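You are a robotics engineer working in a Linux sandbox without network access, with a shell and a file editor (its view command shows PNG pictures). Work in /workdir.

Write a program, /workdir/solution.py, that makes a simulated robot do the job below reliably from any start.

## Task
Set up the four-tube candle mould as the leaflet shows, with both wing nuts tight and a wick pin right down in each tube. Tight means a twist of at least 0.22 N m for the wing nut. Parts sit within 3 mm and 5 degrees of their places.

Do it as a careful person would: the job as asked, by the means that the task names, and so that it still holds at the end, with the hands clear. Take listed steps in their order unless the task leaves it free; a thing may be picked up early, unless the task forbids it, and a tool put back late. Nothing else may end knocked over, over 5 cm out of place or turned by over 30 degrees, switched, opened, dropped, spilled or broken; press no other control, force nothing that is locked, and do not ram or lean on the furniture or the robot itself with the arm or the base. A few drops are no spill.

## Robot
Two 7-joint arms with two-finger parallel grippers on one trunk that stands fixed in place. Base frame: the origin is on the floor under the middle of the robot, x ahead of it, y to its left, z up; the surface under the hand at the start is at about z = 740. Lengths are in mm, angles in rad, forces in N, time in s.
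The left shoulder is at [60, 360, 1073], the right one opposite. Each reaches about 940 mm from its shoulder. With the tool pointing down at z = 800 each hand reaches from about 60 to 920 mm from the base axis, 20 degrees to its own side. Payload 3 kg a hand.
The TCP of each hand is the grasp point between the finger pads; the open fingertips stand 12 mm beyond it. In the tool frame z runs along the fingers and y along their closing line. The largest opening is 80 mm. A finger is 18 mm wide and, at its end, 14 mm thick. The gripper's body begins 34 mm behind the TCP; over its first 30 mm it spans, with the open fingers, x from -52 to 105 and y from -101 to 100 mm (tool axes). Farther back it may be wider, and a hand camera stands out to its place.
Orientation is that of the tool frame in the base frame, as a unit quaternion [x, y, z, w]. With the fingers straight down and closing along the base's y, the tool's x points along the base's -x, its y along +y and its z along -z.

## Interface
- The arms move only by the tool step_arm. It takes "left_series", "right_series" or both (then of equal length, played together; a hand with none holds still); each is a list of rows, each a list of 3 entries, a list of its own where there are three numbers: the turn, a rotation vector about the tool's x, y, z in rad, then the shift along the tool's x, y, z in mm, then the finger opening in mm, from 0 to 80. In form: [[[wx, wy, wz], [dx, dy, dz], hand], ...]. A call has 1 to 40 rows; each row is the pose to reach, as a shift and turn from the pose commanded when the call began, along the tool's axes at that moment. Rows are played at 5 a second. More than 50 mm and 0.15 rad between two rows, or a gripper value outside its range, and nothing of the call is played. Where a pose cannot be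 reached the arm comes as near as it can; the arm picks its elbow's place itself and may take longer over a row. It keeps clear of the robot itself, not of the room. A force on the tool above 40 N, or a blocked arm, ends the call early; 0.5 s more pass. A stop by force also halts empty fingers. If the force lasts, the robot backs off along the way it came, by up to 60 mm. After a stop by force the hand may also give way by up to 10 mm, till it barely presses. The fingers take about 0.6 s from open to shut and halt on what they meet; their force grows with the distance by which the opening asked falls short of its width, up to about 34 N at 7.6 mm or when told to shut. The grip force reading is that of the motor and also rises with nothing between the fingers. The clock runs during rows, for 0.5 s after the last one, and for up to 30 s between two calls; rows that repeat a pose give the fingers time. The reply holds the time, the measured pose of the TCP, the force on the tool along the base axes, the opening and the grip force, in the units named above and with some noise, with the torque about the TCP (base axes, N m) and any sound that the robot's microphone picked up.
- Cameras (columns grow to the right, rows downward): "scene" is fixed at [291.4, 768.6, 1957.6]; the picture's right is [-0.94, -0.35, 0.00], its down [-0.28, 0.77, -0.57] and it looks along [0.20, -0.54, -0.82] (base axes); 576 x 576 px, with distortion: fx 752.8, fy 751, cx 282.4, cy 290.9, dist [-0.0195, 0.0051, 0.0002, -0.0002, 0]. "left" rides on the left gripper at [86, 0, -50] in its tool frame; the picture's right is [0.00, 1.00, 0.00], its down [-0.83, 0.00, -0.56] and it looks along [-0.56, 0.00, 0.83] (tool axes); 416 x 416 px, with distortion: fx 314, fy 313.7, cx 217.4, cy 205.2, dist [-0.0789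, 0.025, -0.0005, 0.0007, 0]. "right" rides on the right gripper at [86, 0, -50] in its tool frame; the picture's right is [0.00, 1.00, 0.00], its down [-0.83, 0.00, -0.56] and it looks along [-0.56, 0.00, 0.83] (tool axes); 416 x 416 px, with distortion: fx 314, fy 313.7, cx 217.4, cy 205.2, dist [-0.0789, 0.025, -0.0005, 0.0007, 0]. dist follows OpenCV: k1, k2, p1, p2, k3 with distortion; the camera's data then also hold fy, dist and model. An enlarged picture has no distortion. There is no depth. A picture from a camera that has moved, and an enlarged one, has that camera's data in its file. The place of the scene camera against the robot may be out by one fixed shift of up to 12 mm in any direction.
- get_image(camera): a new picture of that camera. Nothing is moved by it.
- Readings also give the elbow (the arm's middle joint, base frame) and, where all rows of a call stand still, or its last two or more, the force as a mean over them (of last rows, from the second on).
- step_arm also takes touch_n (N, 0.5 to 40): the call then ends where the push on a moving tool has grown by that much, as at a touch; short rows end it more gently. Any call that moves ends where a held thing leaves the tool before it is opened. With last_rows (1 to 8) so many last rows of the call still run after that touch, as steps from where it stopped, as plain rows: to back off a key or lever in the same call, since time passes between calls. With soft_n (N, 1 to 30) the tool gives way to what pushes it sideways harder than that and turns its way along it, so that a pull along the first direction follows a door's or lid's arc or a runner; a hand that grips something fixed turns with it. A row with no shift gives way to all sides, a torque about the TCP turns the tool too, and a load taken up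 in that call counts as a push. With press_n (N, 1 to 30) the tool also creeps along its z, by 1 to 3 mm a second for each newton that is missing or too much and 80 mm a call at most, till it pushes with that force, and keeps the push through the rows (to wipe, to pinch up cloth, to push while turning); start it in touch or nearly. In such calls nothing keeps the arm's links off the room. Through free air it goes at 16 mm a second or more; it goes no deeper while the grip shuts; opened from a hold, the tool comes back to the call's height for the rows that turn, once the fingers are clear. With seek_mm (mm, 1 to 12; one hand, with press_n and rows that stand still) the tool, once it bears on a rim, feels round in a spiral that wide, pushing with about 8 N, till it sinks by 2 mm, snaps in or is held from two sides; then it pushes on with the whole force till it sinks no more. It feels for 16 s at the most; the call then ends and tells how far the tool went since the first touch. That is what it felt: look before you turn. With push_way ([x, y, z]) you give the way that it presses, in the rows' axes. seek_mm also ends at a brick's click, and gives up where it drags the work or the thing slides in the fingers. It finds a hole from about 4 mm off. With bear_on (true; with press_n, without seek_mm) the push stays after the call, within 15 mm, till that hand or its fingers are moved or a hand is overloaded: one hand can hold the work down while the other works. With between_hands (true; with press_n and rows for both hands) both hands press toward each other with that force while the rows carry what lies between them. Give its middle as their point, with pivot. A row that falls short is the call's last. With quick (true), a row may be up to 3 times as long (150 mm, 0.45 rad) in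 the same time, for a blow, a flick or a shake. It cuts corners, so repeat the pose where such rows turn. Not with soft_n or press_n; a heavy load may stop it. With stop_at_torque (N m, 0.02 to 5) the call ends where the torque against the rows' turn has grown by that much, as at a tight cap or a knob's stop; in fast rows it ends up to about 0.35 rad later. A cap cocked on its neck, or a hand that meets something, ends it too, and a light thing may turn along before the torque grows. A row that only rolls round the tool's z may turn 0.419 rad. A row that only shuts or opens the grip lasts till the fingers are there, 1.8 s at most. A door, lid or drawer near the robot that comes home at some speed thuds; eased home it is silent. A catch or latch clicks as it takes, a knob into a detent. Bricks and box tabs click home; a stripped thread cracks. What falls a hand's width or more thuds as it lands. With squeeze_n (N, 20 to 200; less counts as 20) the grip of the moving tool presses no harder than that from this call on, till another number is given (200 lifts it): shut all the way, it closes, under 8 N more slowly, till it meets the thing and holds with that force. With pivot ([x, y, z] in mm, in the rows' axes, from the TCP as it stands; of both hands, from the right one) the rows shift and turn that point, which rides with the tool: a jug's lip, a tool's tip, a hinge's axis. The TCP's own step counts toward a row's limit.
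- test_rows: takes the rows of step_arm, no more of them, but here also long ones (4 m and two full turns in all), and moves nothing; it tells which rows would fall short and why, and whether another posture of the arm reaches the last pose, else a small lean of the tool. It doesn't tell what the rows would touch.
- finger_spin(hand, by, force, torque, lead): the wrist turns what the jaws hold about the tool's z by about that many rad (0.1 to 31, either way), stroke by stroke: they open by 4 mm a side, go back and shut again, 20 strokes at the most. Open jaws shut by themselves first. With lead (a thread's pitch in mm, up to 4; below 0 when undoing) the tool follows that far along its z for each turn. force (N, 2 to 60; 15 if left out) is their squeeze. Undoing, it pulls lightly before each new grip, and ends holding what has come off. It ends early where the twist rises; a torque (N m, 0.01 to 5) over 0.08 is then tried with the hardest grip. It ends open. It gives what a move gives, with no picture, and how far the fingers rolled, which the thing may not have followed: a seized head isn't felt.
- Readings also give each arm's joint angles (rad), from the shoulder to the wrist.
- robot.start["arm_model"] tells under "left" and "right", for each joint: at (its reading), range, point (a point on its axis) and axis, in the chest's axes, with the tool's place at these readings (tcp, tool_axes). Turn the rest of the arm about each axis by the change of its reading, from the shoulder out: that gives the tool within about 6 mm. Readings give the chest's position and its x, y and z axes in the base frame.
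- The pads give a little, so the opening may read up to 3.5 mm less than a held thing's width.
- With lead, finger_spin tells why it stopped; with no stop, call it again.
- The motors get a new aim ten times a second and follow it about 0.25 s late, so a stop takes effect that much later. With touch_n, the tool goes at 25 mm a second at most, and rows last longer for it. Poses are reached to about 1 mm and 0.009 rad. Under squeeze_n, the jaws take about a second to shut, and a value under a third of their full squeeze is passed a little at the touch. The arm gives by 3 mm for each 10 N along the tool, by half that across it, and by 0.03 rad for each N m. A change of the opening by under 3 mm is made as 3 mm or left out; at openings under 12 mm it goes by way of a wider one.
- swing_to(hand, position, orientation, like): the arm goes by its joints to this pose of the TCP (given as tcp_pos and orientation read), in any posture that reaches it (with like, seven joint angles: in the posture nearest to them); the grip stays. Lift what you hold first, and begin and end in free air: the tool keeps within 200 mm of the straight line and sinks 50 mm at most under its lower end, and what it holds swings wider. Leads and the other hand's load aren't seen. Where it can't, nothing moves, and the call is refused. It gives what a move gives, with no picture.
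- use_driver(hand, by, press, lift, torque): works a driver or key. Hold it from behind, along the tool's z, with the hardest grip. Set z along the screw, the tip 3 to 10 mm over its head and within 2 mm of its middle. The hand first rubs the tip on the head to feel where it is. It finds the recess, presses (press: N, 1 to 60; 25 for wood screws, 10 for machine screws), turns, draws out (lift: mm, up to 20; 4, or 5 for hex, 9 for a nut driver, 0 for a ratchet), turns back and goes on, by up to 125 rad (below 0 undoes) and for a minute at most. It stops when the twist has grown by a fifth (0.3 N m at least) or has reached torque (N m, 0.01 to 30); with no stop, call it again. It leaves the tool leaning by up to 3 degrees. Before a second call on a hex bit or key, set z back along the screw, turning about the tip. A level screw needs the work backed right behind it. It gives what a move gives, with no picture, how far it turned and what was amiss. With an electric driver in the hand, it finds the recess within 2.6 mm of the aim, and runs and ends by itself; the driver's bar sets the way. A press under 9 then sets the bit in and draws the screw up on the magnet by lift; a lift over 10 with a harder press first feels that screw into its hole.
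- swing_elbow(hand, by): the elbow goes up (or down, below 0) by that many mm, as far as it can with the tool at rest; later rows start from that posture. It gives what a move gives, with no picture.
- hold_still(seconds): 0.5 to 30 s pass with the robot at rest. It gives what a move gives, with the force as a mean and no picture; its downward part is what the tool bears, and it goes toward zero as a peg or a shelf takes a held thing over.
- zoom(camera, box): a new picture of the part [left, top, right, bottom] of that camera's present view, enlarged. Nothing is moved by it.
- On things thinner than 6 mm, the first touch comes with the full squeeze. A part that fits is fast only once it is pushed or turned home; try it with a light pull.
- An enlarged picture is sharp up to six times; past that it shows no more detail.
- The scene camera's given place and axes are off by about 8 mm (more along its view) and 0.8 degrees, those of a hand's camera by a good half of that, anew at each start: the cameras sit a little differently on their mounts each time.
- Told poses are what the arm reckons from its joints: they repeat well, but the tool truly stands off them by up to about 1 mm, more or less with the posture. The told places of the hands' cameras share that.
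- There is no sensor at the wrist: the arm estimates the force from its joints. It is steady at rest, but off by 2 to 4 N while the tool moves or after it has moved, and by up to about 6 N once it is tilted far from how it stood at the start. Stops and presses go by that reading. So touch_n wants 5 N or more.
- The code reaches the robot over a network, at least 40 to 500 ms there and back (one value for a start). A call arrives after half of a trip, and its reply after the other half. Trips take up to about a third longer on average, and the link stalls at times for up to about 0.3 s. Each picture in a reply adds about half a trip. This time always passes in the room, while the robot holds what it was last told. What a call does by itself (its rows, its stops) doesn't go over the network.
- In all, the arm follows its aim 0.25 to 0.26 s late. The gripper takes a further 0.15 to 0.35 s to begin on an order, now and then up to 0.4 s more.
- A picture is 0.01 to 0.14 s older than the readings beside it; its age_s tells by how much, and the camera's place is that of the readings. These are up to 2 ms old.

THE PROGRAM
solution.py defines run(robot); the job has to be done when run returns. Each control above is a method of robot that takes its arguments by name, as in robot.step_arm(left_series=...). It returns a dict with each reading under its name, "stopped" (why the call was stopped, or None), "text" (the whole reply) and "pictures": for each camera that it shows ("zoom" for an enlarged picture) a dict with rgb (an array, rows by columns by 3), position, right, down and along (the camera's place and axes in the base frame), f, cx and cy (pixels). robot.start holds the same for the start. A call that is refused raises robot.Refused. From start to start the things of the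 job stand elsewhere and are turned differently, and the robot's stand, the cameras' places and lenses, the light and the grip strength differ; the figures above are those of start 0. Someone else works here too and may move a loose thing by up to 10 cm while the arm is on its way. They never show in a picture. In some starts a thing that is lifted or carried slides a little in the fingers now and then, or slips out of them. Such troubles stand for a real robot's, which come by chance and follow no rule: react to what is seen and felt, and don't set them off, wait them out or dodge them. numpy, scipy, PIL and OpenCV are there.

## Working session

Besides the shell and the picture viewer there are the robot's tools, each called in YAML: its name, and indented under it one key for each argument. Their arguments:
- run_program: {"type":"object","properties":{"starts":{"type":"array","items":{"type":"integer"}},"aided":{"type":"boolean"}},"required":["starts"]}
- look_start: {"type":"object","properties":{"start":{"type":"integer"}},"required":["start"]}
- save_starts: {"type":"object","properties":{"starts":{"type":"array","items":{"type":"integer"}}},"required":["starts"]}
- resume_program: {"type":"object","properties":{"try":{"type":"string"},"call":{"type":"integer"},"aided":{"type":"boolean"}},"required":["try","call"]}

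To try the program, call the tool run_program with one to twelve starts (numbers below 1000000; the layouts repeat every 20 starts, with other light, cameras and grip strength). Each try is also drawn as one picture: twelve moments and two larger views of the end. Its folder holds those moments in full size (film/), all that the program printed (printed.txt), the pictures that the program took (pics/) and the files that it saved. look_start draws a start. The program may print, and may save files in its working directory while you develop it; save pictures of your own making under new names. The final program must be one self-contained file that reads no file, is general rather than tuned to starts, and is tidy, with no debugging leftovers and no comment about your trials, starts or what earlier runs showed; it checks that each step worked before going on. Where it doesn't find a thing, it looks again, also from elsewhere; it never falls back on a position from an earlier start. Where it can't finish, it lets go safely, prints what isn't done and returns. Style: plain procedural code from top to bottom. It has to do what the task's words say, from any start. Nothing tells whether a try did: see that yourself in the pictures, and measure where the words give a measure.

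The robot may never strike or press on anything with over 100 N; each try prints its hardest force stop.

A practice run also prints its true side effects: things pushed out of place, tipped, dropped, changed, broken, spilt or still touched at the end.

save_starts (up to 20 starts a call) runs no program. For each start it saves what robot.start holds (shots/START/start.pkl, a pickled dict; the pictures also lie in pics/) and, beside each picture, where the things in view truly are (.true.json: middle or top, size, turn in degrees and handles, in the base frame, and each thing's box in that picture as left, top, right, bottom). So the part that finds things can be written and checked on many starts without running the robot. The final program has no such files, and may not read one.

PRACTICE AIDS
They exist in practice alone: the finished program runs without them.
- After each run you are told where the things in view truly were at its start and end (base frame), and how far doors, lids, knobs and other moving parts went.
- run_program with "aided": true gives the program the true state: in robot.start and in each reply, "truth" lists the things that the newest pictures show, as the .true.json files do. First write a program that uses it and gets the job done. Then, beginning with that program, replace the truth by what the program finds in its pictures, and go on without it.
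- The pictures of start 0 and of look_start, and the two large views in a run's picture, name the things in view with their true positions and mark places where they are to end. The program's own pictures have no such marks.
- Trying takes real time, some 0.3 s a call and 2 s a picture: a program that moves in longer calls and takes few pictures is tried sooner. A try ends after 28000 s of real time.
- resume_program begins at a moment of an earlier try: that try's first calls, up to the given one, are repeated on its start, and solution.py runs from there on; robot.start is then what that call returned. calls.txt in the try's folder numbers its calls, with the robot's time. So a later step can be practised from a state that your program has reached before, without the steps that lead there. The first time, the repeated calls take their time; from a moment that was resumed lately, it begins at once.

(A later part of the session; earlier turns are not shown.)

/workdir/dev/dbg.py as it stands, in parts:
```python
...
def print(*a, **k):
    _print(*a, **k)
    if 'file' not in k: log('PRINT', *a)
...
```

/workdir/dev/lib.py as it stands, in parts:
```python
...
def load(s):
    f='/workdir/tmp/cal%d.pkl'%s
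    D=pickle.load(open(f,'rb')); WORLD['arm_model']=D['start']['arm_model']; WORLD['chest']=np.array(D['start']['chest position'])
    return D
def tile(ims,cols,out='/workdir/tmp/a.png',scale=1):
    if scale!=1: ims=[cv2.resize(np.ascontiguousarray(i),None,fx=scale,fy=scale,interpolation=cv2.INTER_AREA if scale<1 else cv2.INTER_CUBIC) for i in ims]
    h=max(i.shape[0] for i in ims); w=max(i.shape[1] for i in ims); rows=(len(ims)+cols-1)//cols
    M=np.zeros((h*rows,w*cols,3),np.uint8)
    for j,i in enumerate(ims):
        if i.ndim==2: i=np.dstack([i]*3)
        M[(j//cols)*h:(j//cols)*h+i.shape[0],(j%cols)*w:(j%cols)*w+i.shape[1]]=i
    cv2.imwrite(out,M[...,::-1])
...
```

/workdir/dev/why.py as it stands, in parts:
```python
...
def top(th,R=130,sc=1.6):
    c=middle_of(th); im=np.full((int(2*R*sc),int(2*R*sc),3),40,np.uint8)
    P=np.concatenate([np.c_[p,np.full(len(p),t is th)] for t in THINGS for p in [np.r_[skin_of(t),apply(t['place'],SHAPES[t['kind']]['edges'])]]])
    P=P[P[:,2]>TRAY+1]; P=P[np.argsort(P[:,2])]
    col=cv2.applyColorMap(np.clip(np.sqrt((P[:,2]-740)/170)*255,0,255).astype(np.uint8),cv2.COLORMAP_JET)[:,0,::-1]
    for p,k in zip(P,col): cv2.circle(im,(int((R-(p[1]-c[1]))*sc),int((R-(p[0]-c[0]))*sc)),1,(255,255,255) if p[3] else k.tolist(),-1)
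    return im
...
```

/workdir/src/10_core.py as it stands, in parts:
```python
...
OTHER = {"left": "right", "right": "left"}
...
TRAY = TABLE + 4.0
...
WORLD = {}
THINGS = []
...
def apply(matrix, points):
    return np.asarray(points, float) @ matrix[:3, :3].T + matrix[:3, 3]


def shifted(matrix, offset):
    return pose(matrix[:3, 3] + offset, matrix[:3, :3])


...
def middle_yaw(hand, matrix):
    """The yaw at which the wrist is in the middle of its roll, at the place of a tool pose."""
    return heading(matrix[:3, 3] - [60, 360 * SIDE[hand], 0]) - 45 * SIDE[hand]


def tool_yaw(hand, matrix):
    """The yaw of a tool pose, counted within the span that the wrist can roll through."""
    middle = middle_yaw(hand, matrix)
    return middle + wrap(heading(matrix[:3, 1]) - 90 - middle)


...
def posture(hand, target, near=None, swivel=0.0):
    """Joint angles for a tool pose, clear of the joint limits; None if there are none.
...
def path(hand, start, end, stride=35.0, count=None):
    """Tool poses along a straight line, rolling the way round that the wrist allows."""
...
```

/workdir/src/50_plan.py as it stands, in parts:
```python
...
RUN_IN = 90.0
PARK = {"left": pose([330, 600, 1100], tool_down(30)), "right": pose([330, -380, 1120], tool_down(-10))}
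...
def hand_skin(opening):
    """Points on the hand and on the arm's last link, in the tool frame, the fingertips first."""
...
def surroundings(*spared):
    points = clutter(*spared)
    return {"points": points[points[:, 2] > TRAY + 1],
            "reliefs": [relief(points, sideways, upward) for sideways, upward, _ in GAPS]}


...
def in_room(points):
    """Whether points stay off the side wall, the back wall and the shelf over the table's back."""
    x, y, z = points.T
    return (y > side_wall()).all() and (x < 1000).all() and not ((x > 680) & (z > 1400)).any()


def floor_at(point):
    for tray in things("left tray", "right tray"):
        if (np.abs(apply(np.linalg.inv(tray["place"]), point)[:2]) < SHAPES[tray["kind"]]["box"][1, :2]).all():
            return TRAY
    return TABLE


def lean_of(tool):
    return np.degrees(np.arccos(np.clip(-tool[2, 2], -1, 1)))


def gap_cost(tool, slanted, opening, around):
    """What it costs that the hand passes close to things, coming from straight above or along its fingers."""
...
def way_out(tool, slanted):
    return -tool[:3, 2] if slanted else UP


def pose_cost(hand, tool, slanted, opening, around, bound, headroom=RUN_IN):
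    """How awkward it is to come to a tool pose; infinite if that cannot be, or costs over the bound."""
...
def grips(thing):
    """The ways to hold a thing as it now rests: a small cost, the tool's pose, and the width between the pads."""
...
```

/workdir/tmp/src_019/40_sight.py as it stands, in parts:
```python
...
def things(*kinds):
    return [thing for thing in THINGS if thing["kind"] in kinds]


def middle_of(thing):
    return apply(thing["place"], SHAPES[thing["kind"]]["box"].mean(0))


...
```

```bash
cd /workdir; cat src/75_nuts.py src/80_steps.py src/90_run.py; cat dev/t_plan.py dev/why.py
```

```text
# ---------------------------------------------------------------- the wing nuts

THREAD = 1.25
TIGHT = 0.30
FIRST_TURN = 165
# The tool's pose in a nut's frame with the fingers shut on the hub, one on each side of the wings.
FLAT_GRIP = pose([0, 0, 15.5], tool_down(0))


def best_sweep(hands, nut, seat, grip, span):
    """The first hand that can turn a nut clockwise by a span of degrees, and the nut's seat at the start; or None."""
    around, seats = surroundings(nut), spun(seat, 15)
    for hand in hands:
        tools = [mould() @ place @ grip for place in seats]
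        costs = np.array([pose_cost(hand, tool, False, 52, around, np.inf) for tool in tools])
        totals = np.full(len(seats), np.inf)
        for k in range(len(seats)):
            window = k - np.arange(span // 15 + 1)
            if tool_yaw(hand, tools[k]) > tool_yaw(hand, tools[window[-1]]):
                totals[k] = costs[window].max() + costs[window].mean()
        if np.isfinite(totals.min()):
            return hand, seats[totals.argmin()]
    return None, None


def start_nut(robot, hand, seat):
    """Set the held nut on its stud and turn it till a light pull shows that the thread has caught."""
    nut = ARM[hand]["held"]
    _, seat = best_sweep([hand], nut, seat, np.linalg.inv(ARM[hand]["hold"]), FIRST_TURN)
    if seat is None:
        raise Trouble("there is no room to start the wing nut")
    line_up(robot, hand, seat)
    creep(robot, hand, over(hand, mould() @ seat, SEATS["nut"][1] + 3), over(hand, mould() @ seat, 0), stride=1.0)
    turns = [nudge([0, 0, 0, 0, 0, -angle], pose(nut["place"][:3, 3])) for angle in np.linspace(0, FIRST_TURN, 22)]
    press(robot, hand, [each @ ARM[hand]["pose"] for each in turns], 5)
    low = ARM[hand]["pose"]
    creep(robot, hand, shifted(low, 7 * UP), stride=1.0)
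    if not is_at(hand, low, 3.5):
        go(robot, hand, shifted(ARM[hand]["pose"], 25 * UP), stride=10.0)
        raise Trouble("the wing nut did not catch its thread")
    nut["seat"] = np.linalg.inv(mould()) @ pose(nut["place"][:3, 3], rot_z(heading(nut["place"][:3, 0])))
    nut["hand"] = hand
    let_go(robot, hand)


def sight_nut(robot, hand, nut):
    """Correct a nut's height on its stud and the way its wings point."""
    views, guess = [close_up(robot, hand, skin_of(nut))], nut["place"]
    for spin in (12, 45, 90, 135):
        nut["place"] = guess @ pose([0, 0, 0], rot_z(spin))
        fit(nut, views, (0.6, 0.6, 0.8, 0, 0, 18))
        fit(nut, views, (0.3, 0.3, 0.4, 0, 0, 4))
        if support(nut, views) > 0.55:
            nut["place"] = pose([*guess[:2, 3], (guess[2, 3] + nut["place"][2, 3]) / 2], nut["place"][:3, :3])
            nut["seat"] = np.linalg.inv(mould()) @ nut["place"]
            return
    nut["place"] = guess
    raise Trouble("the wing nut does not show on its stud")


def roll_to(robot, hand, yaw, step, **options):
    """Roll an upright tool round its own axis to a yaw, and return the twist that it feels there at rest."""
    angle = tool_yaw(hand, ARM[hand]["pose"]) - yaw
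    count = int(abs(angle) / step) + 1
    play(robot, {hand: [ARM[hand]["pose"] @ pose([0, 0, 0], rot_z(angle * min(k / count, 1))) for k in range(1, count + 3)]},
         **options)
    return ARM[hand]["moment"][2]


def stroke(robot, hand, nut, last, idle):
    """Grip a nut and turn it as far as the last yaw, or till it is tight; let go, and return its twist."""
    yaw = first = tool_yaw(hand, ARM[hand]["pose"])
    height, twist = height_over(nut, seat_of("nut", 0)), idle
    fingers(robot, hand, 0)
    for _ in range(40):
        if 11 < ARM[hand]["opening"] < 19 and yaw > last + 3 and twist - idle < TIGHT + 0.08:
            if twist - idle > 0.1:
                twist = roll_to(robot, hand, yaw - 5, 6)
            else:
                roll_to(robot, hand, last, 22 if height > 2 else 7, stop_at_torque=0.6)
                twist = roll_to(robot, hand, tool_yaw(hand, ARM[hand]["pose"]) - 3, 6)
            yaw = tool_yaw(hand, ARM[hand]["pose"])
    held = ARM[hand]["pose"]
    fingers(robot, hand, 54)
    pulled = (held - ARM[hand]["pose"])[:2, 3]
    nut["place"] = pose(nut["place"][:3, 3] + [*(0.6 * pulled), -min(THREAD * (first - yaw) / 360, max(height, 0))],
                        rot_z(yaw - first) @ nut["place"][:3, :3])
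    return twist


def tighten(robot, nut):
    """Run a nut down its stud, half a turn at a time, till the twist that it takes shows it to be tight."""
    span = 210
    carry_parts(things("frame")[0])
    hand, first = best_sweep([nut["hand"], OTHER[nut["hand"]]], nut, nut["seat"], FLAT_GRIP, span)
    if hand is None:
        raise Trouble("there is no room to tighten the wing nut")
    last, idle = tool_yaw(hand, mould() @ first @ FLAT_GRIP) - span, None

    def astride():
        yaw = last + span - (last + span - heading(nut["place"][:3, 0])) % 180
        return pose(apply(nut["place"], FLAT_GRIP[:3, 3]), tool_down(yaw))

    park(robot, OTHER[hand])
    travel(robot, hand, shifted(astride(), 40 * UP), 54)
    sight_nut(robot, hand, nut)
    go(robot, hand, shifted(astride(), 40 * UP), shifted(astride(), 20 * UP))
    for _ in range(26):
        roll_to(robot, hand, tool_yaw(hand, astride()), 22)
        go(robot, hand, astride(), stride=8.0)
        twist = stroke(robot, hand, nut, last, ARM[hand]["moment"][2] if idle is None else idle)
        idle = ARM[hand]["moment"][2]
        sight_nut(robot, hand, nut)
        if twist - idle > TIGHT:
            nut["tight"] = height_over(nut, seat_of("nut", 0)) < 2
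            break
    go(robot, hand, shifted(ARM[hand]["pose"], 45 * UP), stride=10.0)
    if not nut.get("tight"):
        raise Trouble("the wing nut did not come tight on its spacer")


# ---------------------------------------------------------------- what to move next

def seat_of(kind, x):
    return pose([x, 0, SEATS[kind][0]], rot_z(90 if kind == "pin" else 0))


def seated(kind, x):
    """The parts of a kind that sit in the mould at this place along it: one or none."""
    return [part for part in things(kind) if "seat" in part and abs(part["seat"][0, 3] - x) < 5]


def at_mould(part):
    return (np.abs(apply(np.linalg.inv(mould()), middle_of(part))[:2]) < SHAPES["frame"]["box"][1, :2]).all()


def tipped(part, degrees):
    """The attitude of a fallen part when its axis is turned to so many degrees from upright."""
    return turn([1, 0, 0], degrees) @ rot_z(0 if part["kind"] == "nut" else -roll_of(part))


def standing_goals(part):
    """Places at which a fallen part stands up when let go, though held a little tipped; for a pin, the free tubes."""
    if part["kind"] == "pin":
        return [(rise / 5, shifted(place, rise * UP)) for x in SLOTS if not seated("pin", x)
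                for rise in (3, 12) for place in spun(mould() @ seat_of("pin", x), 15)]
    tips = (0,) if part["kind"] == "tube" else (0, 10, -10, 18, -18, 24, -24, 29, -29)
    return resting_goals(part, [(abs(tip) / 4, tipped(part, tip)) for tip in tips])


def roomy_goals(part):
    """Free places to shift a part to; for a fallen one, priced by how well it can be taken there to be stood up."""
    if upright(part):
        return [] if part["kind"] == "pin" else resting_goals(part, [(0.0, part["place"][:3, :3])])
    around, goals = surroundings(part), []
    as_it_is = (2 + 15 * abs(part["place"][2, 2]), part["place"][:3, :3])
    for price, place in resting_goals(part, [(0.0, tipped(part, 90)), (0.0, tipped(part, -90)), as_it_is]):
        ease = 12.0
        for _, tool, width in grips(dict(part, place=place)):
            if tool[:3, 2] @ place[:3, 2] < -0.35:
                ease = min([ease] + [pose_cost(hand, tool, True, round(width) + 14, around, ease) for hand in HANDS])
        goals.append((price + ease, place))
    return goals


def next_move(kind, x):
    """The plan for the next move toward filling a seat: into it if that can be, else to a handier place."""
    def seat_goals(_):
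        return [(0.0, place) for place in spun(mould() @ seat_of(kind, x), 180 if kind in ("trough", "pin") else 15)]

    def serves(hand, grip):
        starts_nut = kind == "nut" and goals_for is seat_goals
        return not starts_nut or best_sweep([hand], part, seat_of(kind, x), grip, FIRST_TURN + 15)[0]

    loose = [part for part in things(*HOLDS) if "seat" not in part]
    wanted = [part for part in loose if part["kind"] == kind]
    wanted = [part for part in wanted if at_mould(part)] or wanted
    standing, fallen = ([part for part in wanted if upright(part) == state] for state in (True, False))
    gaps = [(min(np.linalg.norm(skin_of(part) - middle_of(other), axis=1).min() for other in wanted), part)
            for part in loose if wanted and part["kind"] not in (kind, "trough")]
    beside = [part for gap, part in sorted(gaps, key=lambda entry: entry[0]) if gap < 110]
    choices = [(standing * (kind != "pin"), seat_goals, 12), (fallen, standing_goals, 22), (fallen, roomy_goals, 35),
               (standing, seat_goals, 12), (standing, roomy_goals, 18), (standing, seat_goals, 45),
               (fallen, standing_goals, 45), (wanted, roomy_goals, 60)] + [([part], roomy_goals, 60) for part in beside]
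    for parts, goals_for, bound in choices:
        plan = None
        for part in parts:
            if goals_for is not roomy_goals or part.get("moves", 0) < 4:
                holds = grips(part) + (pinches(part) if goals_for is roomy_goals else [])
                plan = choose(part, holds, goals_for(part), plan["cost"] if plan else bound, serves) or plan
        if plan:
            return dict(plan, seat=np.linalg.inv(mould()) @ plan["goal"] if goals_for is seat_goals else None)
    for part in wanted:
        forget(part)
    raise Trouble("no %s can be brought to its seat" % kind)


# ---------------------------------------------------------------- the job

STEPS = ([(kind, SLOTS[k]) for kind in ("former", "tube") for k in (0, 3, 1, 2)] + [("trough", 0.0)]
         + [(kind, x) for kind in ("spacer", "nut") for x in STUDS] + [("pin", x) for x in SLOTS])


def is_done(kind, x):
    return any(kind != "nut" or part.get("tight") for part in seated(kind, x))


def deliver(robot, plan):
    """Bring the held part where the plan wants it, or back where it was if that has failed three times."""
    hand, part = plan["hand"], plan["thing"]
    plan["tries"] = plan.get("tries", 0) + 1
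    if plan["tries"] > 3 and (part["kind"] != "pin" or plan["origin"][2, 2] < 0.8):
        set_down(robot, hand, plan["origin"])
    elif plan["seat"] is None and part["kind"] == "pin" and plan["goal"][2, 2] > 0.8:
        stand_in_tube(robot, hand, plan["goal"])
    elif plan["seat"] is None:
        set_down(robot, hand, plan["goal"])
    elif part["kind"] == "nut":
        start_nut(robot, hand, plan["seat"])
    else:
        put_in(robot, hand, plan["seat"])


def recover(robot, plan):
    """Find out what a failed move has left behind, and look for whatever is lost."""
    note(robot.hold_still(seconds=1.5))
    if plan:
        FAILED_POSES.extend((plan["hand"], plan[end]) for end in ("tool", "end"))
    if plan and has_slipped(plan["hand"]):
        hand, part = plan["hand"], plan["thing"]
        let_go(robot, hand)
        close = plan["seat"] is not None and np.linalg.norm((part["place"] - mould() @ plan["seat"])[:2, 3]) < 15
        if not (close and sits_right(robot, hand, part, plan["seat"])):
            forget(part)
    find_missing(robot)


def fill_seat(robot, kind, x):
    """Do one step of the leaflet, in as many moves and tries as it takes."""
    plan, failed = None, False
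    for _ in range(14):
        try:
            if failed:
                recover(robot, plan)
            if not seated(kind, x):
                if not (plan and ARM[plan["hand"]]["held"]):
                    plan = None
                    for part in things(kind):
                        if not upright(part) and not part.get("studied"):
                            look_closely(robot, part)
                    plan = next_move(kind, x)
                    take(robot, plan)
                deliver(robot, plan)
            if kind == "nut" and seated(kind, x):
                tighten(robot, seated(kind, x)[0])
            failed = False
        except (Trouble, robot.Refused) as trouble:
            print("Setback:", trouble)
            failed = True
        if is_done(kind, x):
            return
    raise Trouble("too many setbacks with the %s" % kind)


def withdraw(robot, hand):
    """Lower anything still held till it rests, let go of it, and take the hand out of the way."""
    try:
        if ARM[hand]["held"]:
            drop = skin_of(ARM[hand]["held"])[:, 2].min() - TABLE
            move(robot, hand, shifted(ARM[hand]["pose"], -(drop + 3) * UP), stride=4.0, touch_n=6.0)
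            let_go(robot, hand)
        park(robot, hand)
    except (Trouble, robot.Refused) as trouble:
        print("The %s hand stays where it is: %s" % (hand, trouble))


def run(robot):
    wake(robot)
    try:
        survey(robot)
        find_missing(robot)
        if lacking("frame"):
            raise Trouble("the mould's frame was not found")
        for kind, x in STEPS:
            fill_seat(robot, kind, x)
    except (Trouble, robot.Refused) as trouble:
        print("Stopped:", trouble)
    for hand in HANDS:
        withdraw(robot, hand)
    left = ["%s at %+.0f mm" % step for step in STEPS if not is_done(*step)]
    print("Not done: " + ", ".join(left) if left else "The mould is set up.")
import sys; sys.path.insert(0,'dev')
from lib import *
from multiprocessing import Pool
cv2.setNumThreads(1)
def sethand(h,T):
    ARM[h].update(pose=T,angles=posture(h,T))
    if ARM[h]['held']: ARM[h]['held']['place']=T@ARM[h]['hold']
def do(P,up):
    th=P['thing']; h=P['hand']; T0=P['tool']; hold=np.linalg.inv(T0)@th['place']; T1=P['goal']@np.linalg.inv(hold); sethand(OTHER[h],PARK[OTHER[h]])
    txt='%s%s%.1f/%d%s'%(th['kind'][:2],h[0].upper(),P['cost'],lean_of(T0),'s'*P['slanted'])
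    if isinstance(P['width'],int): txt+='P%d'%P['width']
    if not upright(th): txt+='>%d^%d'%(lean_of(T1),np.degrees(np.arccos(P['goal'][2,2]*.99999)))
    way=way_out(T0,P['slanted']); rise=rise_over(th,T0,way); back=max(RUN_IN*P['slanted'],rise+20)
    if route(h,shifted(T0,back*way)) is None: txt+='(R0)'
    lift=70 if th['kind']=='pin' and upright(th) else back-15
    ARM[h].update(held=th,hold=hold); sethand(h,shifted(T0,4*UP+lift*way))
    if th['kind']=='nut' and P['seat'] is not None:
        _,st=best_sweep([h],th,P["seat"],np.linalg.inv(hold),165)
        if st is None: txt+='(SWEEP)'
        else: T1=mould()@st@np.linalg.inv(hold)
    if route(h,shifted(T1,up*UP)) is None: txt+='(R1)'; pickle.dump(dict(ARM=ARM,WORLD=WORLD,THINGS=THINGS,hand=h,target=shifted(T1,up*UP)),open('tmp/noroute%d.pkl'%S[0],'wb'))
    sethand(h,T1); ARM[h]['held']=None; sethand(h,shifted(T1,50*UP)); th['moves']=th.get('moves',0)+1
    return txt
S=[0]
def one(s):
    S[0]=s
    D=load(s); THINGS[:]=pickle.load(open('tmp/things%d.pkl'%s,'rb')); o=[]; t0=time.time()
    for t in things('pin'):
        if abs(depth_of(t))<4: t['place']=shifted(t['place'],depth_of(t)*UP)
    for h in HANDS: ARM[h]['held']=None; sethand(h,PARK[h])
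    steps=[('former',x) for x in (-78,78,-26,26)]+[('tube',x) for x in (-78,78,-26,26)]+[('trough',0)]+[(k,x) for k in ('spacer','nut') for x in STUDS]+[('pin',x) for x in SLOTS]
    for kind,x in steps:
        if len(sys.argv)>2 and kind not in sys.argv[2]:
            th=[t for t in things(kind) if 'seat' not in t][0]; th['seat']=seat_of(kind,x); th['place']=mould()@th['seat']; continue
        for k in range(8):
            try: P=next_move(kind,x)
            except Trouble:
                pickle.dump(THINGS,open('tmp/stuck%d%s.pkl'%(s,kind),'wb'))
                o.append(kind+'NONE'); th=[t for t in things(kind) if 'seat' not in t][0]; th['seat']=seat_of(kind,x); th['place']=mould()@th['seat']; break
            th=P['thing']; tube=th['kind']=='pin' and P['goal'][2,2]>.8
            if P['seat'] is not None:
                tx=do(P,SEATS[kind][1]+32); th['seat']=P['seat']; th['place']=mould()@th['seat']
                if P['cost']>8 or '(' in tx or kind=='nut': o.append(tx)
                if kind=='nut':
                    hh=best_sweep([P['hand'],OTHER[P['hand']]],th,th['seat'],FLAT_GRIP,210)[0]
                    if hh!=P['hand']: o.append('(RATCHET %s)'%hh)
                break
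            o.append('~'+do(P,32+122*tube)); g=P['goal']; th['place']=g
            if g[2,2]>0.8: th['place']=pose([*g[:2,3],TABLE+137.2 if tube else floor_at(g[:3,3])],rot_z(heading(g[:3,0])))
        else: o.append(kind+'LOOP')
    print(s,'%.0fs'%(time.time()-t0),' '.join(o),flush=True)
if __name__=='__main__':
    with Pool(2) as p: p.map(one,eval(sys.argv[1]),1)
import sys; sys.path.insert(0,'dev')
from lib import *
from collections import Counter
def why(hand,tool,slanted,opening,around):
    points = apply(tool, hand_skin(opening))
    floor = np.where(hand_skin(opening)[:, 2] > -9, floor_at(tool[:3, 3]) + 0.8, TRAY + 3)
    run_in = RUN_IN * way_out(tool, slanted)
    if (points[:, 2] < floor).any(): return 'floor'
    if not in_room(points + slanted * run_in): return 'room'
    if np.isinf(gap_cost(tool, slanted, opening, around)): return 'gap'
    a=posture(hand,tool)
    if a is None: return 'ik'
    if posture(hand, shifted(tool, run_in), a) is None: return 'ik2'
    return 'ok' if np.isfinite(pose_cost(hand,tool,slanted,opening,around,99)) else 'arm'
def top(th,R=130,sc=1.6):
    c=middle_of(th); im=np.full((int(2*R*sc),int(2*R*sc),3),40,np.uint8)
    P=np.concatenate([np.c_[p,np.full(len(p),t is th)] for t in THINGS for p in [np.r_[skin_of(t),apply(t['place'],SHAPES[t['kind']]['edges'])]]])
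    P=P[P[:,2]>TRAY+1]; P=P[np.argsort(P[:,2])]
    col=cv2.applyColorMap(np.clip(np.sqrt((P[:,2]-740)/170)*255,0,255).astype(np.uint8),cv2.COLORMAP_JET)[:,0,::-1]
    for p,k in zip(P,col): cv2.circle(im,(int((R-(p[1]-c[1]))*sc),int((R-(p[0]-c[0]))*sc)),1,(255,255,255) if p[3] else k.tolist(),-1)
    return im
if __name__=='__main__':
    ims=[]
    for tag in sys.argv[1:]:
        s=int(''.join(c for c in tag if c.isdigit())); kind=tag.lstrip('0123456789'); load(s); THINGS[:]=pickle.load(open('tmp/stuck%s.pkl'%tag,'rb'))
        th=[t for t in things(kind) if 'seat' not in t]; th=sorted(th,key=upright)[0]; around=surroundings(th); C=Counter()
        for e,tool,w in grips(th):
            for sl in (False,True): C[why('right',tool,sl,int(w)+8,around)]+=1
        print(tag,middle_of(th),'zmin %.1f'%skin_of(th)[:,2].min(),'floor',floor_at(middle_of(th)),'grip pt',apply(th['place'],[0,0,HOLDS[kind][0][1]]),dict(C))
        im=top(th); cv2.putText(im,tag,(5,20),0,0.7,(255,255,255),2); ims.append(im)
    tile(ims,4)
```

```bash
cd /workdir; export OMP_NUM_THREADS=1 OPENBLAS_NUM_THREADS=1; diff tmp/src_019/50_plan.py src/50_plan.py; diff tmp/src_019/10_core.py src/10_core.py; cat dev/lib.py; python3 - <<'E'
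import sys; sys.path.insert(0,'dev')
from lib import *
load(3)
print(np.round(WORLD['arm_model']['right']['range'],3)); print(np.round(WORLD['arm_model']['left']['range'],3))
E
```

```text
66a67,70
> def side_wall():
>     return min([-530] + [tray["place"][1, 3] - 255 for tray in things("right tray")])
> 
> 
70,71c74
<     side = min([-530] + [tray["place"][1, 3] - 255 for tray in things("right tray")])
<     return (y > side).all() and (x < 1000).all() and not ((x > 680) & (z > 1400)).any()
---
>     return (y > side_wall()).all() and (x < 1000).all() and not ((x > 680) & (z > 1400)).any()
122c125
<     if spare[6] < 0.1:
---
>     if spare[6] < 0.15:
125,126c128
<     swing = abs(angles[2] * np.sin(angles[1]))
<     return cost + 2 * np.maximum(0.4 - spare, 0).sum() + 0.15 * abs(angles[6]) + straight + 3 * swing
---
>     return cost + 4 * np.maximum(0.45 - spare, 0).sum() + 0.15 * abs(angles[6]) + straight
135a138
>     leeway = [0, max(side_wall() + 10 - arm_skin(hand, angles)[:, 1].min(), 0), 0]
137,138c140,141
<         angles = posture(hand, tool, angles)
<         if angles is None or not (clear_of(heights, arm_skin(hand, angles)) and in_room(arm_skin(hand, angles))):
---
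>         angles = posture(hand, tool, angles, 0.4)
>         if angles is None or not (clear_of(heights, arm_skin(hand, angles)) and in_room(arm_skin(hand, angles) + leeway)):
182c185
<         now, wanted = posture(hand, above, ARM[hand]["angles"]), posture(hand, above)
---
>         now, wanted = posture(hand, above, ARM[hand]["angles"], 0.4), posture(hand, above)
189,190c192,196
<             note(robot.swing_to(hand=hand, position=above[:3, 3].tolist(), like=wanted.tolist(),
<                                 orientation=Rotation.from_matrix(above[:3, :3]).as_quat().tolist()))
---
>             try:
>                 note(robot.swing_to(hand=hand, position=above[:3, 3].tolist(), like=wanted.tolist(),
>                                     orientation=Rotation.from_matrix(above[:3, :3]).as_quat().tolist()))
>             except robot.Refused:
>                 print("The %s elbow stays where it is." % hand)
275a282
>                 cost += 6 * (high - low < 3.5)
96,97c96,100
< def posture(hand, target, near=None):
<     """Elbow-up joint angles for a tool pose, clear of the joint limits; None if there are none."""
---
> def posture(hand, target, near=None, swivel=0.0):
>     """Joint angles for a tool pose, clear of the joint limits; None if there are none.
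> 
>     The elbow is on top, unless the search sets out from angles near by, or swivel lets it wander sideways.
>     """
103c106
<     ease, misses = np.array([1, 1, 0.4, 1, 1, 1, 1]), [np.inf] * 4
---
>     ease, misses = np.array([1, 1, swivel, 1, 1, 1, 1]), [np.inf] * 4
import sys,glob,pickle,time
import numpy as np,cv2
np.set_printoptions(precision=2,suppress=True,linewidth=200)
for _f in sorted(glob.glob('/workdir/src/*.py')): exec(compile(open(_f).read(),_f,'exec'))
def load(s):
    f='/workdir/tmp/cal%d.pkl'%s
    D=pickle.load(open(f,'rb')); WORLD['arm_model']=D['start']['arm_model']; WORLD['chest']=np.array(D['start']['chest position'])
    return D
def tile(ims,cols,out='/workdir/tmp/a.png',scale=1):
    if scale!=1: ims=[cv2.resize(np.ascontiguousarray(i),None,fx=scale,fy=scale,interpolation=cv2.INTER_AREA if scale<1 else cv2.INTER_CUBIC) for i in ims]
    h=max(i.shape[0] for i in ims); w=max(i.shape[1] for i in ims); rows=(len(ims)+cols-1)//cols
    M=np.zeros((h*rows,w*cols,3),np.uint8)
    for j,i in enumerate(ims):
        if i.ndim==2: i=np.dstack([i]*3)
        M[(j//cols)*h:(j//cols)*h+i.shape[0],(j%cols)*w:(j%cols)*w+i.shape[1]]=i
    cv2.imwrite(out,M[...,::-1])
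from scipy.ndimage import map_coordinates,maximum_filter
from scipy.optimize import minimize
def _escore(v,P,T,s=0.8):
    u=project(v,P); t=unit(project(v,P+T*0.1)-u); n=t[...,::-1]*[1,-1]
    if ('g',s) not in v: v['g',s]=cv2.GaussianBlur(v['rgb'].astype(np.float32),(0,0),s)
    im=v['g',s]; S=lambda u:np.stack([map_coordinates(im[...,k],[u[...,1],u[...,0]],order=1,mode='nearest') for k in range(3)],-1)
    return np.sqrt(np.linalg.norm(S(u+n*.7)-S(u-n*.7),axis=-1)+1)*((u>1)&(u<414)).all(-1)
def circ(x,y,z,r,n=90):
    a=np.arange(n)*2*np.pi/n
    return np.c_[x+r*np.cos(a),y+r*np.sin(a),z+0*a],np.c_[-np.sin(a),np.cos(a),0*a]
def fitc(cs,p0,ss=(3,0.8)):
    p=np.array(p0,float)
    for s in ss:
        f=lambda p:-sum(_escore(c,*circ(*p),s).mean() for c in cs)
        p=minimize(f,p,method='Nelder-Mead',options=dict(initial_simplex=p+np.r_[np.zeros((1,4)),np.eye(4)*0.3],xatol=.01)).x
    return p,-f(p)/len(cs)
def scanrz(cs,x,y,rs,zs,k=6):
    M=np.array([[np.mean([_escore(c,*circ(x,y,z,r,60)).mean() for c in cs]) for r in rs] for z in zs])
    I=np.argwhere(M==maximum_filter(M,5)); I=sorted(I,key=lambda i:-M[tuple(i)])[:k]
    for i,j in I: print('   z %.2f r %.2f score %.2f'%(zs[i],rs[j],M[i,j]))
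def tri(cs,us):
    A=np.zeros((3,3));b=np.zeros(3)
    for c,u in zip(cs,us):
        d=rays(c,u)[0]; M=np.eye(3)-np.outer(d,d); A+=M; b+=M@c['camera'][:3,3]
    return np.linalg.solve(A,b)
def onz(v,u,z):
    d=rays(v,u); e=v['camera'][:3,3]; return e+d*((z-e[2])/d[:,2:])
def draw(v,items,scale=1,col=(255,255,0)):
    im=cv2.resize(v['rgb'],None,fx=scale,fy=scale,interpolation=cv2.INTER_CUBIC)
    for t in items:
        _,u,_=outline_in(v,t)
        for p in np.rint((u+.5)*scale-.5).astype(int): im[max(p[1],0):p[1]+1,max(p[0],0):p[0]+1]=col
    return im
NAMES={'mould frame':'frame','tip former':'former','mould tube':'tube','pouring trough':'trough','spacer':'spacer','wing nut':'nut','wick pin':'pin'}
def oldviews(tag):
    L=pickle.load(open('/workdir/runs/005_start4/geo4.pkl','rb')); ARM['right'].update(pose=pose([0,0,5000]),opening=80)
    return [mounted(view_of('right',c),np.r_[-4.819,-1.052,10.381,3.082,1.263,0.514]) for c in L if c['tag']==tag and c['hand']=='right' and 'dist' not in c]
[[-2.86  2.86]
 [-1.73  1.73]
 [-2.86  2.86]
 [ 0.1   3.04]
 [-2.86  2.86]
 [-0.58  3.12]
 [-3.65  2.08]]
[[-2.86  2.86]
 [-1.73  1.73]
 [-2.86  2.86]
 [ 0.1   3.04]
 [-2.86  2.86]
 [-0.58  3.12]
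 [-3.65  2.08]]
```

```bash
cd /workdir; cat dev/dbg.py; cat dev/build.sh; ls tmp | head -80; ls runs | tail -12
```

```text
# ======== development only
import pickle, glob, os, time as _time, traceback
np.set_printoptions(precision=2, suppress=True, linewidth=200)
LOG = open('log.txt', 'w'); DBG = {'n': 0, 'time': 0, 'quiet': False, 'pic': 0, 'views': []}
def log(*a):
    print('[%d %.0f]' % (DBG['n'], DBG['time']), *a, file=LOG, flush=True)
_print = print
def print(*a, **k):
    _print(*a, **k)
    if 'file' not in k: log('PRINT', *a)
class Spy:
    def __init__(s, robot): s.r = robot; s.start = robot.start; s.Refused = robot.Refused
    def __getattr__(s, name):
        def call(**k):
            r = getattr(s.r, name)(**k); DBG['n'] += 1; DBG['time'] = r.get('time', DBG['time']); DBG['last'] = r
            opts = {a: b for a, b in k.items() if not a.endswith(('_series', '_way', 'position', 'like', 'orientation'))}
            if name not in ('get_image', 'zoom') and (r.get('stopped') or opts or 'sound' in r['text'] or 'heard' in r['text']):
                h = k.get('hand') or ('left' if 'left_series' in k else 'right')
                extra = [l for l in r['text'].split('\n') if not l.startswith(('left_', 'right_', 'time', 'chest', 'left joints', 'right joints'))]
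                log(name, h[0], opts, 'pos', np.array(r.get(h + '_tcp_pos')), 'F', np.array(r.get(h + '_wrist_force')), 'M', np.array(r.get(h + '_moment')), 'open', r.get(h + '_opening'), '|', ' '.join(extra).replace('the force on the tool changed by as much as was asked', 'touch').split('; the commanded pose now')[0][:200])
            return r
        return call
_fit = fit
def fit(thing, views, slack, pivot=None):
    before = thing['place']; _fit(thing, views, slack, pivot)
    if DBG['quiet']: return
    P = pose(skin_of(thing).mean(0)) if pivot is None else pivot
    d = np.linalg.inv(P) @ thing['place'] @ np.linalg.inv(before) @ P
    v = views[-1]; im = cv2.resize(v['rgb'], None, fx=1.5, fy=1.5, interpolation=cv2.INTER_CUBIC)
    for p in np.rint((outline_in(v, thing)[1] + .5) * 1.5 - .5).astype(int): im[max(p[1], 0):p[1] + 1, max(p[0], 0):p[0] + 1] = (255, 255, 0)
    DBG['pic'] += 1; os.makedirs('fits', exist_ok=True); cv2.imwrite('fits/%03d.jpg' % DBG['pic'], im[..., ::-1])
    pickle.dump(dict(views=views, thing=[k for k, t in enumerate(THINGS) if t is thing], THINGS=THINGS, before=before, slack=slack, pivot=pivot, me=thing), open('fits/%03d.pkl' % DBG['pic'], 'wb'))
    log('  fit#%d' % DBG['pic'], thing['kind'], 'held' if any(ARM[h]['held'] is thing for h in HANDS) else '', d[:3, 3], np.degrees(Rotation.from_matrix(d[:3, :3]).as_rotvec()), 'sup %.2f' % support(thing, views), 'at', thing['place'][:3, 3])
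_search = search
def search(chart, kind, count):
    DBG['quiet'] = True; r = _search(chart, kind, count); DBG['quiet'] = False
    log('search', kind, count, [(np.round(middle_of(t)).astype(int).tolist(), int(np.degrees(np.arccos(np.clip(t['place'][2, 2], -1, 1))))) for t in r]); return r
_take = take
def take(robot, plan):
    T = plan['tool']
    log('TAKE', plan['thing']['kind'], plan['hand'], 'cost %.1f lean %.0f yaw %.0f' % (plan['cost'], lean_of(T), tool_yaw(plan['hand'], T)), 'slanted' * plan['slanted'], 'open', plan['opening'], T[:3, 3], 'to seat' if plan['seat'] is not None else 'to rest %s tip %.0f' % (plan['goal'][:3, 3], np.degrees(np.arccos(plan['goal'][2, 2] * .99999))))
    _take(robot, plan); log('  width', ARM[plan['hand']]['opening'])
def checkpoint(tag):
    pickle.dump(dict(ARM=ARM, WORLD=WORLD, THINGS=THINGS, time=DBG['time'], n=DBG['n'], tag=tag), open('state_%04d.pkl' % DBG['n'], 'wb')); log('CHECKPOINT', tag)
def restore(robot):
    if robot.start.get('time', 0) < 0.5: return False
    for f in sorted(glob.glob('/workdir/runs/*/state_*.pkl'), reverse=True):
        S = pickle.load(open(f, 'rb'))
        if abs(S['time'] - robot.start['time']) < 0.3 and all(np.linalg.norm(S['ARM'][h]['pose'][:3, 3] - robot.start[h + '_tcp_pos']) < 1 for h in HANDS):
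            ARM.update(S['ARM']); WORLD.update(S['WORLD']); THINGS[:] = S['THINGS']; DBG.update(n=S['n'], time=S['time']); note(robot.start); log('RESTORED', f); return True
    raise RuntimeError('no state for time %s' % robot.start['time'])

_fill_seat = fill_seat
def fill_seat(robot, kind, x):
    if is_done(kind, x): return
    checkpoint('%s %d' % (kind, x)); _fill_seat(robot, kind, x)
_fingers = fingers
def fingers(robot, hand, opening):
    _fingers(robot, hand, opening)
    if opening == 0 and not 11 < ARM[hand]['opening'] < 19: log('  shut', ARM[hand]['opening'])
_let_go = let_go
def let_go(robot, hand):
    log('  let go', ARM[hand]['held']['kind'], ARM[hand]['held']['place'][:3, 3], 'F', ARM[hand]['force']); _let_go(robot, hand)
_roll_to, _stroke = roll_to, stroke
def roll_to(robot, hand, yaw, step, **o):
    m = _roll_to(robot, hand, yaw, step, **o)
    if ARM[hand]['opening'] < 30 and not o: log('     M %.2f' % m, 'yaw %.0f' % tool_yaw(hand, ARM[hand]['pose']), 'open', ARM[hand]['opening'], 'F', ARM[hand]['force'])
    return m
def stroke(robot, hand, nut, last, idle):
    y = tool_yaw(hand, ARM[hand]['pose']); m = _stroke(robot, hand, nut, last, idle)
    log('  STROKE %s from %.0f twist %.2f idle %.2f' % (hand, y, m - ARM[hand]['moment'][2], ARM[hand]['moment'][2]), 'nut', nut['place'][:3, 3], 'h %.1f' % height_over(nut, seat_of('nut', 0))); return m
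_wake, _survey, _run = wake, survey, run
def run(robot):
    global wake, survey
    robot = Spy(robot); t0 = _time.time()
    if restore(robot): wake = survey = lambda robot: None
    try: _run(robot)
    except Exception: print(traceback.format_exc())
    checkpoint('end'); log('REAL %.0f s, cpu %.0f s' % (_time.time() - t0, _time.process_time()))

_go = go
def go(robot, hand, *targets, stride=30.0):
    try:
        _go(robot, hand, *targets, stride=stride)
        q = posture(hand, ARM[hand]['pose'])
        if q is None or np.abs(q - ARM[hand]['angles']).max() > 0.7: log('   posture', hand, ARM[hand]['pose'][:3, 3], ARM[hand]['angles'], q)
    except Trouble:
        d = np.linalg.inv(targets[-1]) @ ARM[hand]['pose']
        log('GO FAILED', targets[-1][:3, 3], 'miss', d[:3, 3], np.degrees(Rotation.from_matrix(d[:3, :3]).as_rotvec()), ARM[hand]['angles'], DBG['last']['text'][-300:].replace('\n', ' ')); raise
_route = route
def route(hand, target):
    r = _route(hand, target)
    if r is None: log('NO ROUTE', hand, target[:3, 3]); pickle.dump(dict(ARM=ARM, WORLD=WORLD, THINGS=THINGS, hand=hand, target=target), open('noroute_%04d.pkl' % DBG['n'], 'wb'))
    return r
#!/bin/bash
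cd /workdir; cat src/*.py > solution.py; for f in "$@"; do cat dev/$f.py >> solution.py; done; python3 -m py_compile solution.py && python3 -m pyflakes solution.py 2>/dev/null | head; wc -l solution.py
a.png
b.png
cal0.pkl
cal1.pkl
cal10.pkl
cal11.pkl
cal12.pkl
cal13.pkl
cal14.pkl
cal15.pkl
cal16.pkl
cal17.pkl
cal18.pkl
cal19.pkl
cal2.pkl
cal3.pkl
cal4.pkl
cal5.pkl
cal6.pkl
cal7.pkl
cal8.pkl
cal9.pkl
found0.pkl
found1.pkl
found10.pkl
found11.pkl
found12.pkl
found13.pkl
found14.pkl
found15.pkl
found16.pkl
found17.pkl
found18.pkl
found19.pkl
found2.pkl
found3.pkl
found4.pkl
found5.pkl
found6.pkl
found7.pkl
found8.pkl
found9.pkl
frame.png
leaf.png
m0.png
m1.png
m2.png
m3.png
mount0.pkl
mount10.pkl
noroute1.pkl
noroute12.pkl
noroute14.pkl
noroute15.pkl
noroute7.pkl
noroute8.pkl
nut.png
o.txt
o1
o2
pin.png
plan.txt
plan_all.txt
search.txt
src_014
src_019
stuck0spacer.pkl
stuck10pin.pkl
stuck11nut.pkl
stuck12nut.pkl
stuck12pin.pkl
stuck15pin.pkl
stuck15spacer.pkl
stuck17pin.pkl
stuck19nut.pkl
stuck19pin.pkl
stuck1nut.pkl
stuck2pin.pkl
stuck3nut.pkl
stuck3pin.pkl
017_start9
018_start4
019_start1
019_start11
019_start12
019_start15
019_start18
019_start19
019_start2
019_start4
019_start6
019_start8
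```

```bash
cd /workdir; export OMP_NUM_THREADS=1 OPENBLAS_NUM_THREADS=1; cat > dev/why2.py <<'E'
import sys; sys.path.insert(0,'dev')
from lib import *
from why import top
from collections import Counter
def why(hand,tool,slanted,opening,around):
    points = apply(tool, hand_skin(opening))
    floor = np.where(hand_skin(opening)[:, 2] > -9, floor_at(tool[:3, 3]) + 0.8, TRAY + 3)
    run_in = RUN_IN * way_out(tool, slanted)
    if (points[:, 2] < floor).any(): return 'floor'
    if not in_room(points + slanted * run_in): return 'room'
    if np.isinf(gap_cost(tool, slanted, opening, around)): return 'gap'
    if np.linalg.norm((tool - PARK[OTHER[hand]])[:2, 3]) < 250: return 'crowd'
    a=posture(hand,tool); b=posture(hand,tool,None,0.4)
    tag=' y%.0f l%.0f'%(tool_yaw(hand,tool)-middle_yaw(hand,tool),lean_of(tool))
    if a is None: return 'ik'+tag+str(b)
    if posture(hand, shifted(tool, run_in), a) is None: return 'ik2'+tag+str(a)
    c=pose_cost(hand,tool,slanted,opening,around,99)
    return ('ok' if np.isfinite(c) else 'arm')+tag+str(a)
if __name__=='__main__':
    ims=[]
    for tag in sys.argv[1:]:
        s=int(''.join(c for c in tag if c.isdigit())); kind=tag.lstrip('0123456789'); load(s); THINGS[:]=pickle.load(open('tmp/things%d.pkl'%s,'rb'))
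        for th in things(kind):
            around=surroundings(th); C=Counter()
            for e,tool,w in grips(th):
                for sl in (False,True): C[why('right',tool,sl,int(w)+8,around).split('[')[0]]+=1
            print(tag,middle_of(th),dict(C))
            im=top(th); cv2.putText(im,tag,(5,20),0,0.7,(255,255,255),2); ims.append(im)
    tile(ims,4)
E
python3 dev/why2.py 3spacer 0spacer 14spacer 19spacer | cut -c1-900
```

```text
3spacer [ 555.68 -308.05  752.5 ] {'gap': 2260, 'arm y54 l0': 3, 'ok y54 l0': 6, 'ok y53 l0': 2, 'arm y55 l0': 2, 'ok y55 l0': 2, 'ik y-171 l0': 2, 'ik y-170 l0': 2, 'arm y-156 l0': 9, 'arm y-155 l0': 4, 'arm y-157 l0': 1, 'arm y-141 l0': 6, 'ok y-141 l0': 6, 'arm y-140 l0': 2, 'ok y-140 l0': 2, 'ok y-142 l0': 4, 'arm y-126 l0': 3, 'ok y-126 l0': 6, 'arm y-125 l0': 2, 'ok y-125 l0': 2, 'ok y-127 l0': 1, 'floor': 1392, 'ok y54 l6': 4, 'ok y55 l6': 4, 'arm y-171 l6': 2, 'arm y-170 l6': 2, 'arm y-156 l6': 7, 'arm y-155 l6': 2, 'arm y-141 l6': 14, 'ok y-141 l6': 6, 'arm y-140 l6': 6, 'arm y-142 l6': 4, 'ok y-142 l6': 2, 'ok y-126 l6': 8, 'arm y-125 l6': 2, 'ik y-156 l6': 2, 'ik y-155 l6': 4, 'ok y-125 l6': 4, 'ok y54 l12': 3, 'ok y55 l12': 2, 'arm y-171 l12': 1, 'ok y-156 l12': 3, 'ok y-141 l12': 4, 'arm y-141 l12': 1, 'arm y-142 l12': 2, 'ok y-126 l12': 2, 'ik y-156 l12': 2, 'ik y-155 l12':
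3spacer [ 532.59 -351.22  752.5 ] {'gap': 2418, 'floor': 1392, 'ik y-167 l6': 1, 'ik y-152 l6': 1, 'ik y-166 l12': 1, 'ik y-167 l12': 4, 'ik y-151 l12': 3, 'ik y-152 l12': 3, 'ik y-122 l12': 2, 'room': 15}
0spacer [ 675.75 -295.69  752.5 ] {'arm y39 l0': 16, 'gap': 1947, 'ik y174 l0': 14, 'ik y-171 l0': 20, 'arm y-156 l0': 16, 'arm y-155 l0': 4, 'arm y-141 l0': 16, 'arm y9 l0': 20, 'arm y24 l0': 16, 'arm y25 l0': 4, 'arm y39 l6': 12, 'floor': 1392, 'arm y38 l6': 2, 'arm y40 l6': 2, 'arm y53 l6': 2, 'ik y174 l6': 24, 'ik2 y-171 l6': 13, 'arm y-171 l6': 1, 'ik2 y-170 l6': 1, 'arm y-170 l6': 1, 'arm y-156 l6': 14, 'arm y-155 l6': 2, 'arm y9 l6': 6, 'ok y9 l6': 10, 'arm y24 l6': 18, 'ok y24 l6': 6, 'arm y159 l6': 1, 'ik y-171 l6': 16, 'ik y-156 l6': 16, 'arm y-141 l6': 12, 'arm y-140 l6': 2, 'arm y-142 l6': 2, 'arm y-127 l6': 2, 'arm y25 l6': 2, 'ok y39 l12': 12, 'ok y38 l12': 2, 'ok y54 l12': 6, 'arm y54 l12': 2, 'ok y53 l12': 2, 'ok y9 l12': 14, 'ok y24 l12': 12, 'ok y23 l12': 2, 'arm y159 l12': 3, 'ik y174 l12': 13, 'ik y-171 l12': 14, 'ik y-156 l12': 12, 'ik y-157 l12': 2, 'arm y-141 l12':
0spacer [ 591.67 -302.83  752.5 ] {'gap': 2428, 'floor': 1392, 'ik y-171 l12': 1, 'ik y-172 l12': 4, 'ik y-157 l12': 1, 'arm y-126 l12': 1, 'arm y-127 l12': 2, 'room': 11}
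14spacer [ 557.85 -232.44  752.5 ] {'arm y31 l0': 12, 'arm y30 l0': 8, 'gap': 1556, 'arm y45 l0': 6, 'arm y106 l0': 8, 'arm y121 l0': 16, 'arm y120 l0': 4, 'arm y136 l0': 20, 'arm y151 l0': 16, 'arm y150 l0': 4, 'ik y166 l0': 12, 'ik y165 l0': 8, 'ik y-179 l0': 12, 'ik y-180 l0': 8, 'ik y-164 l0': 12, 'ik y-165 l0': 8, 'arm y-149 l0': 12, 'arm y-150 l0': 8, 'arm y-135 l0': 8, 'arm y-74 l0': 8, 'arm y-59 l0': 16, 'arm y-60 l0': 4, 'arm y-44 l0': 20, 'arm y16 l0': 12, 'arm y15 l0': 8, 'arm y31 l6': 8, 'ok y31 l6': 6, 'floor': 1392, 'ok y30 l6': 4, 'arm y46 l6': 8, 'arm y45 l6': 4, 'ok y46 l6': 4, 'arm y121 l6': 18, 'arm y136 l6': 19, 'arm y151 l6': 11, 'arm y150 l6': 4, 'ik y166 l6': 8, 'ik y165 l6': 8, 'ik2 y-179 l6': 8, 'ik2 y-180 l6': 2, 'ik y-180 l6': 10, 'arm y-164 l6': 8, 'arm y-165 l6': 8, 'arm y-149 l6': 4, 'arm y-150 l6': 8, 'arm y-74 l6': 9, 'arm y-75 l6': 6, 'arm y-59 l6': 18, '
14spacer [ 482.62 -248.47  752.5 ] {'gap': 2438, 'floor': 1392, 'ik y-180 l12': 2, 'ik2 y180 l12': 4, 'ik y-165 l12': 1, 'ik y-166 l12': 1, 'ik y-135 l12': 2}
19spacer [ 574.18 -296.97  752.5 ] {'gap': 2434, 'floor': 1392, 'arm y38 l6': 1, 'ok y38 l6': 2, 'ik y-142 l12': 1, 'arm y-127 l12': 1, 'room': 9}
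19spacer [ 657.22 -283.12  752.5 ] {'arm y38 l0': 12, 'arm y37 l0': 8, 'gap': 1631, 'arm y52 l0': 4, 'arm y128 l0': 18, 'arm y143 l0': 20, 'arm y158 l0': 16, 'arm y157 l0': 4, 'ik y173 l0': 12, 'ik y172 l0': 6, 'ik y-172 l0': 12, 'ik y-173 l0': 4, 'arm y-157 l0': 12, 'arm y-158 l0': 8, 'arm y-142 l0': 12, 'arm y-143 l0': 8, 'arm y-52 l0': 20, 'arm y-37 l0': 18, 'arm y23 l0': 12, 'arm y22 l0': 8, 'arm y38 l6': 8, 'ok y38 l6': 6, 'floor': 1392, 'ok y37 l6': 4, 'arm y53 l6': 10, 'arm y52 l6': 2, 'arm y128 l6': 16, 'arm y143 l6': 15, 'ik y158 l6': 10, 'ik y157 l6': 4, 'ik y173 l6': 24, 'ik y172 l6': 4, 'ik2 y-172 l6': 7, 'ik2 y-173 l6': 4, 'arm y-157 l6': 8, 'arm y-158 l6': 8, 'arm y-142 l6': 10, 'arm y-143 l6': 8, 'arm y-67 l6': 4, 'ok y-67 l6': 4, 'arm y-68 l6': 2, 'ok y-68 l6': 2, 'arm y-52 l6': 18, 'ok y-52 l6': 10, 'ok y-37 l6': 16, 'arm y23 l6': 9, 'ok y23 l6': 8, 'ok y22 l6': 4, 'arm 
```

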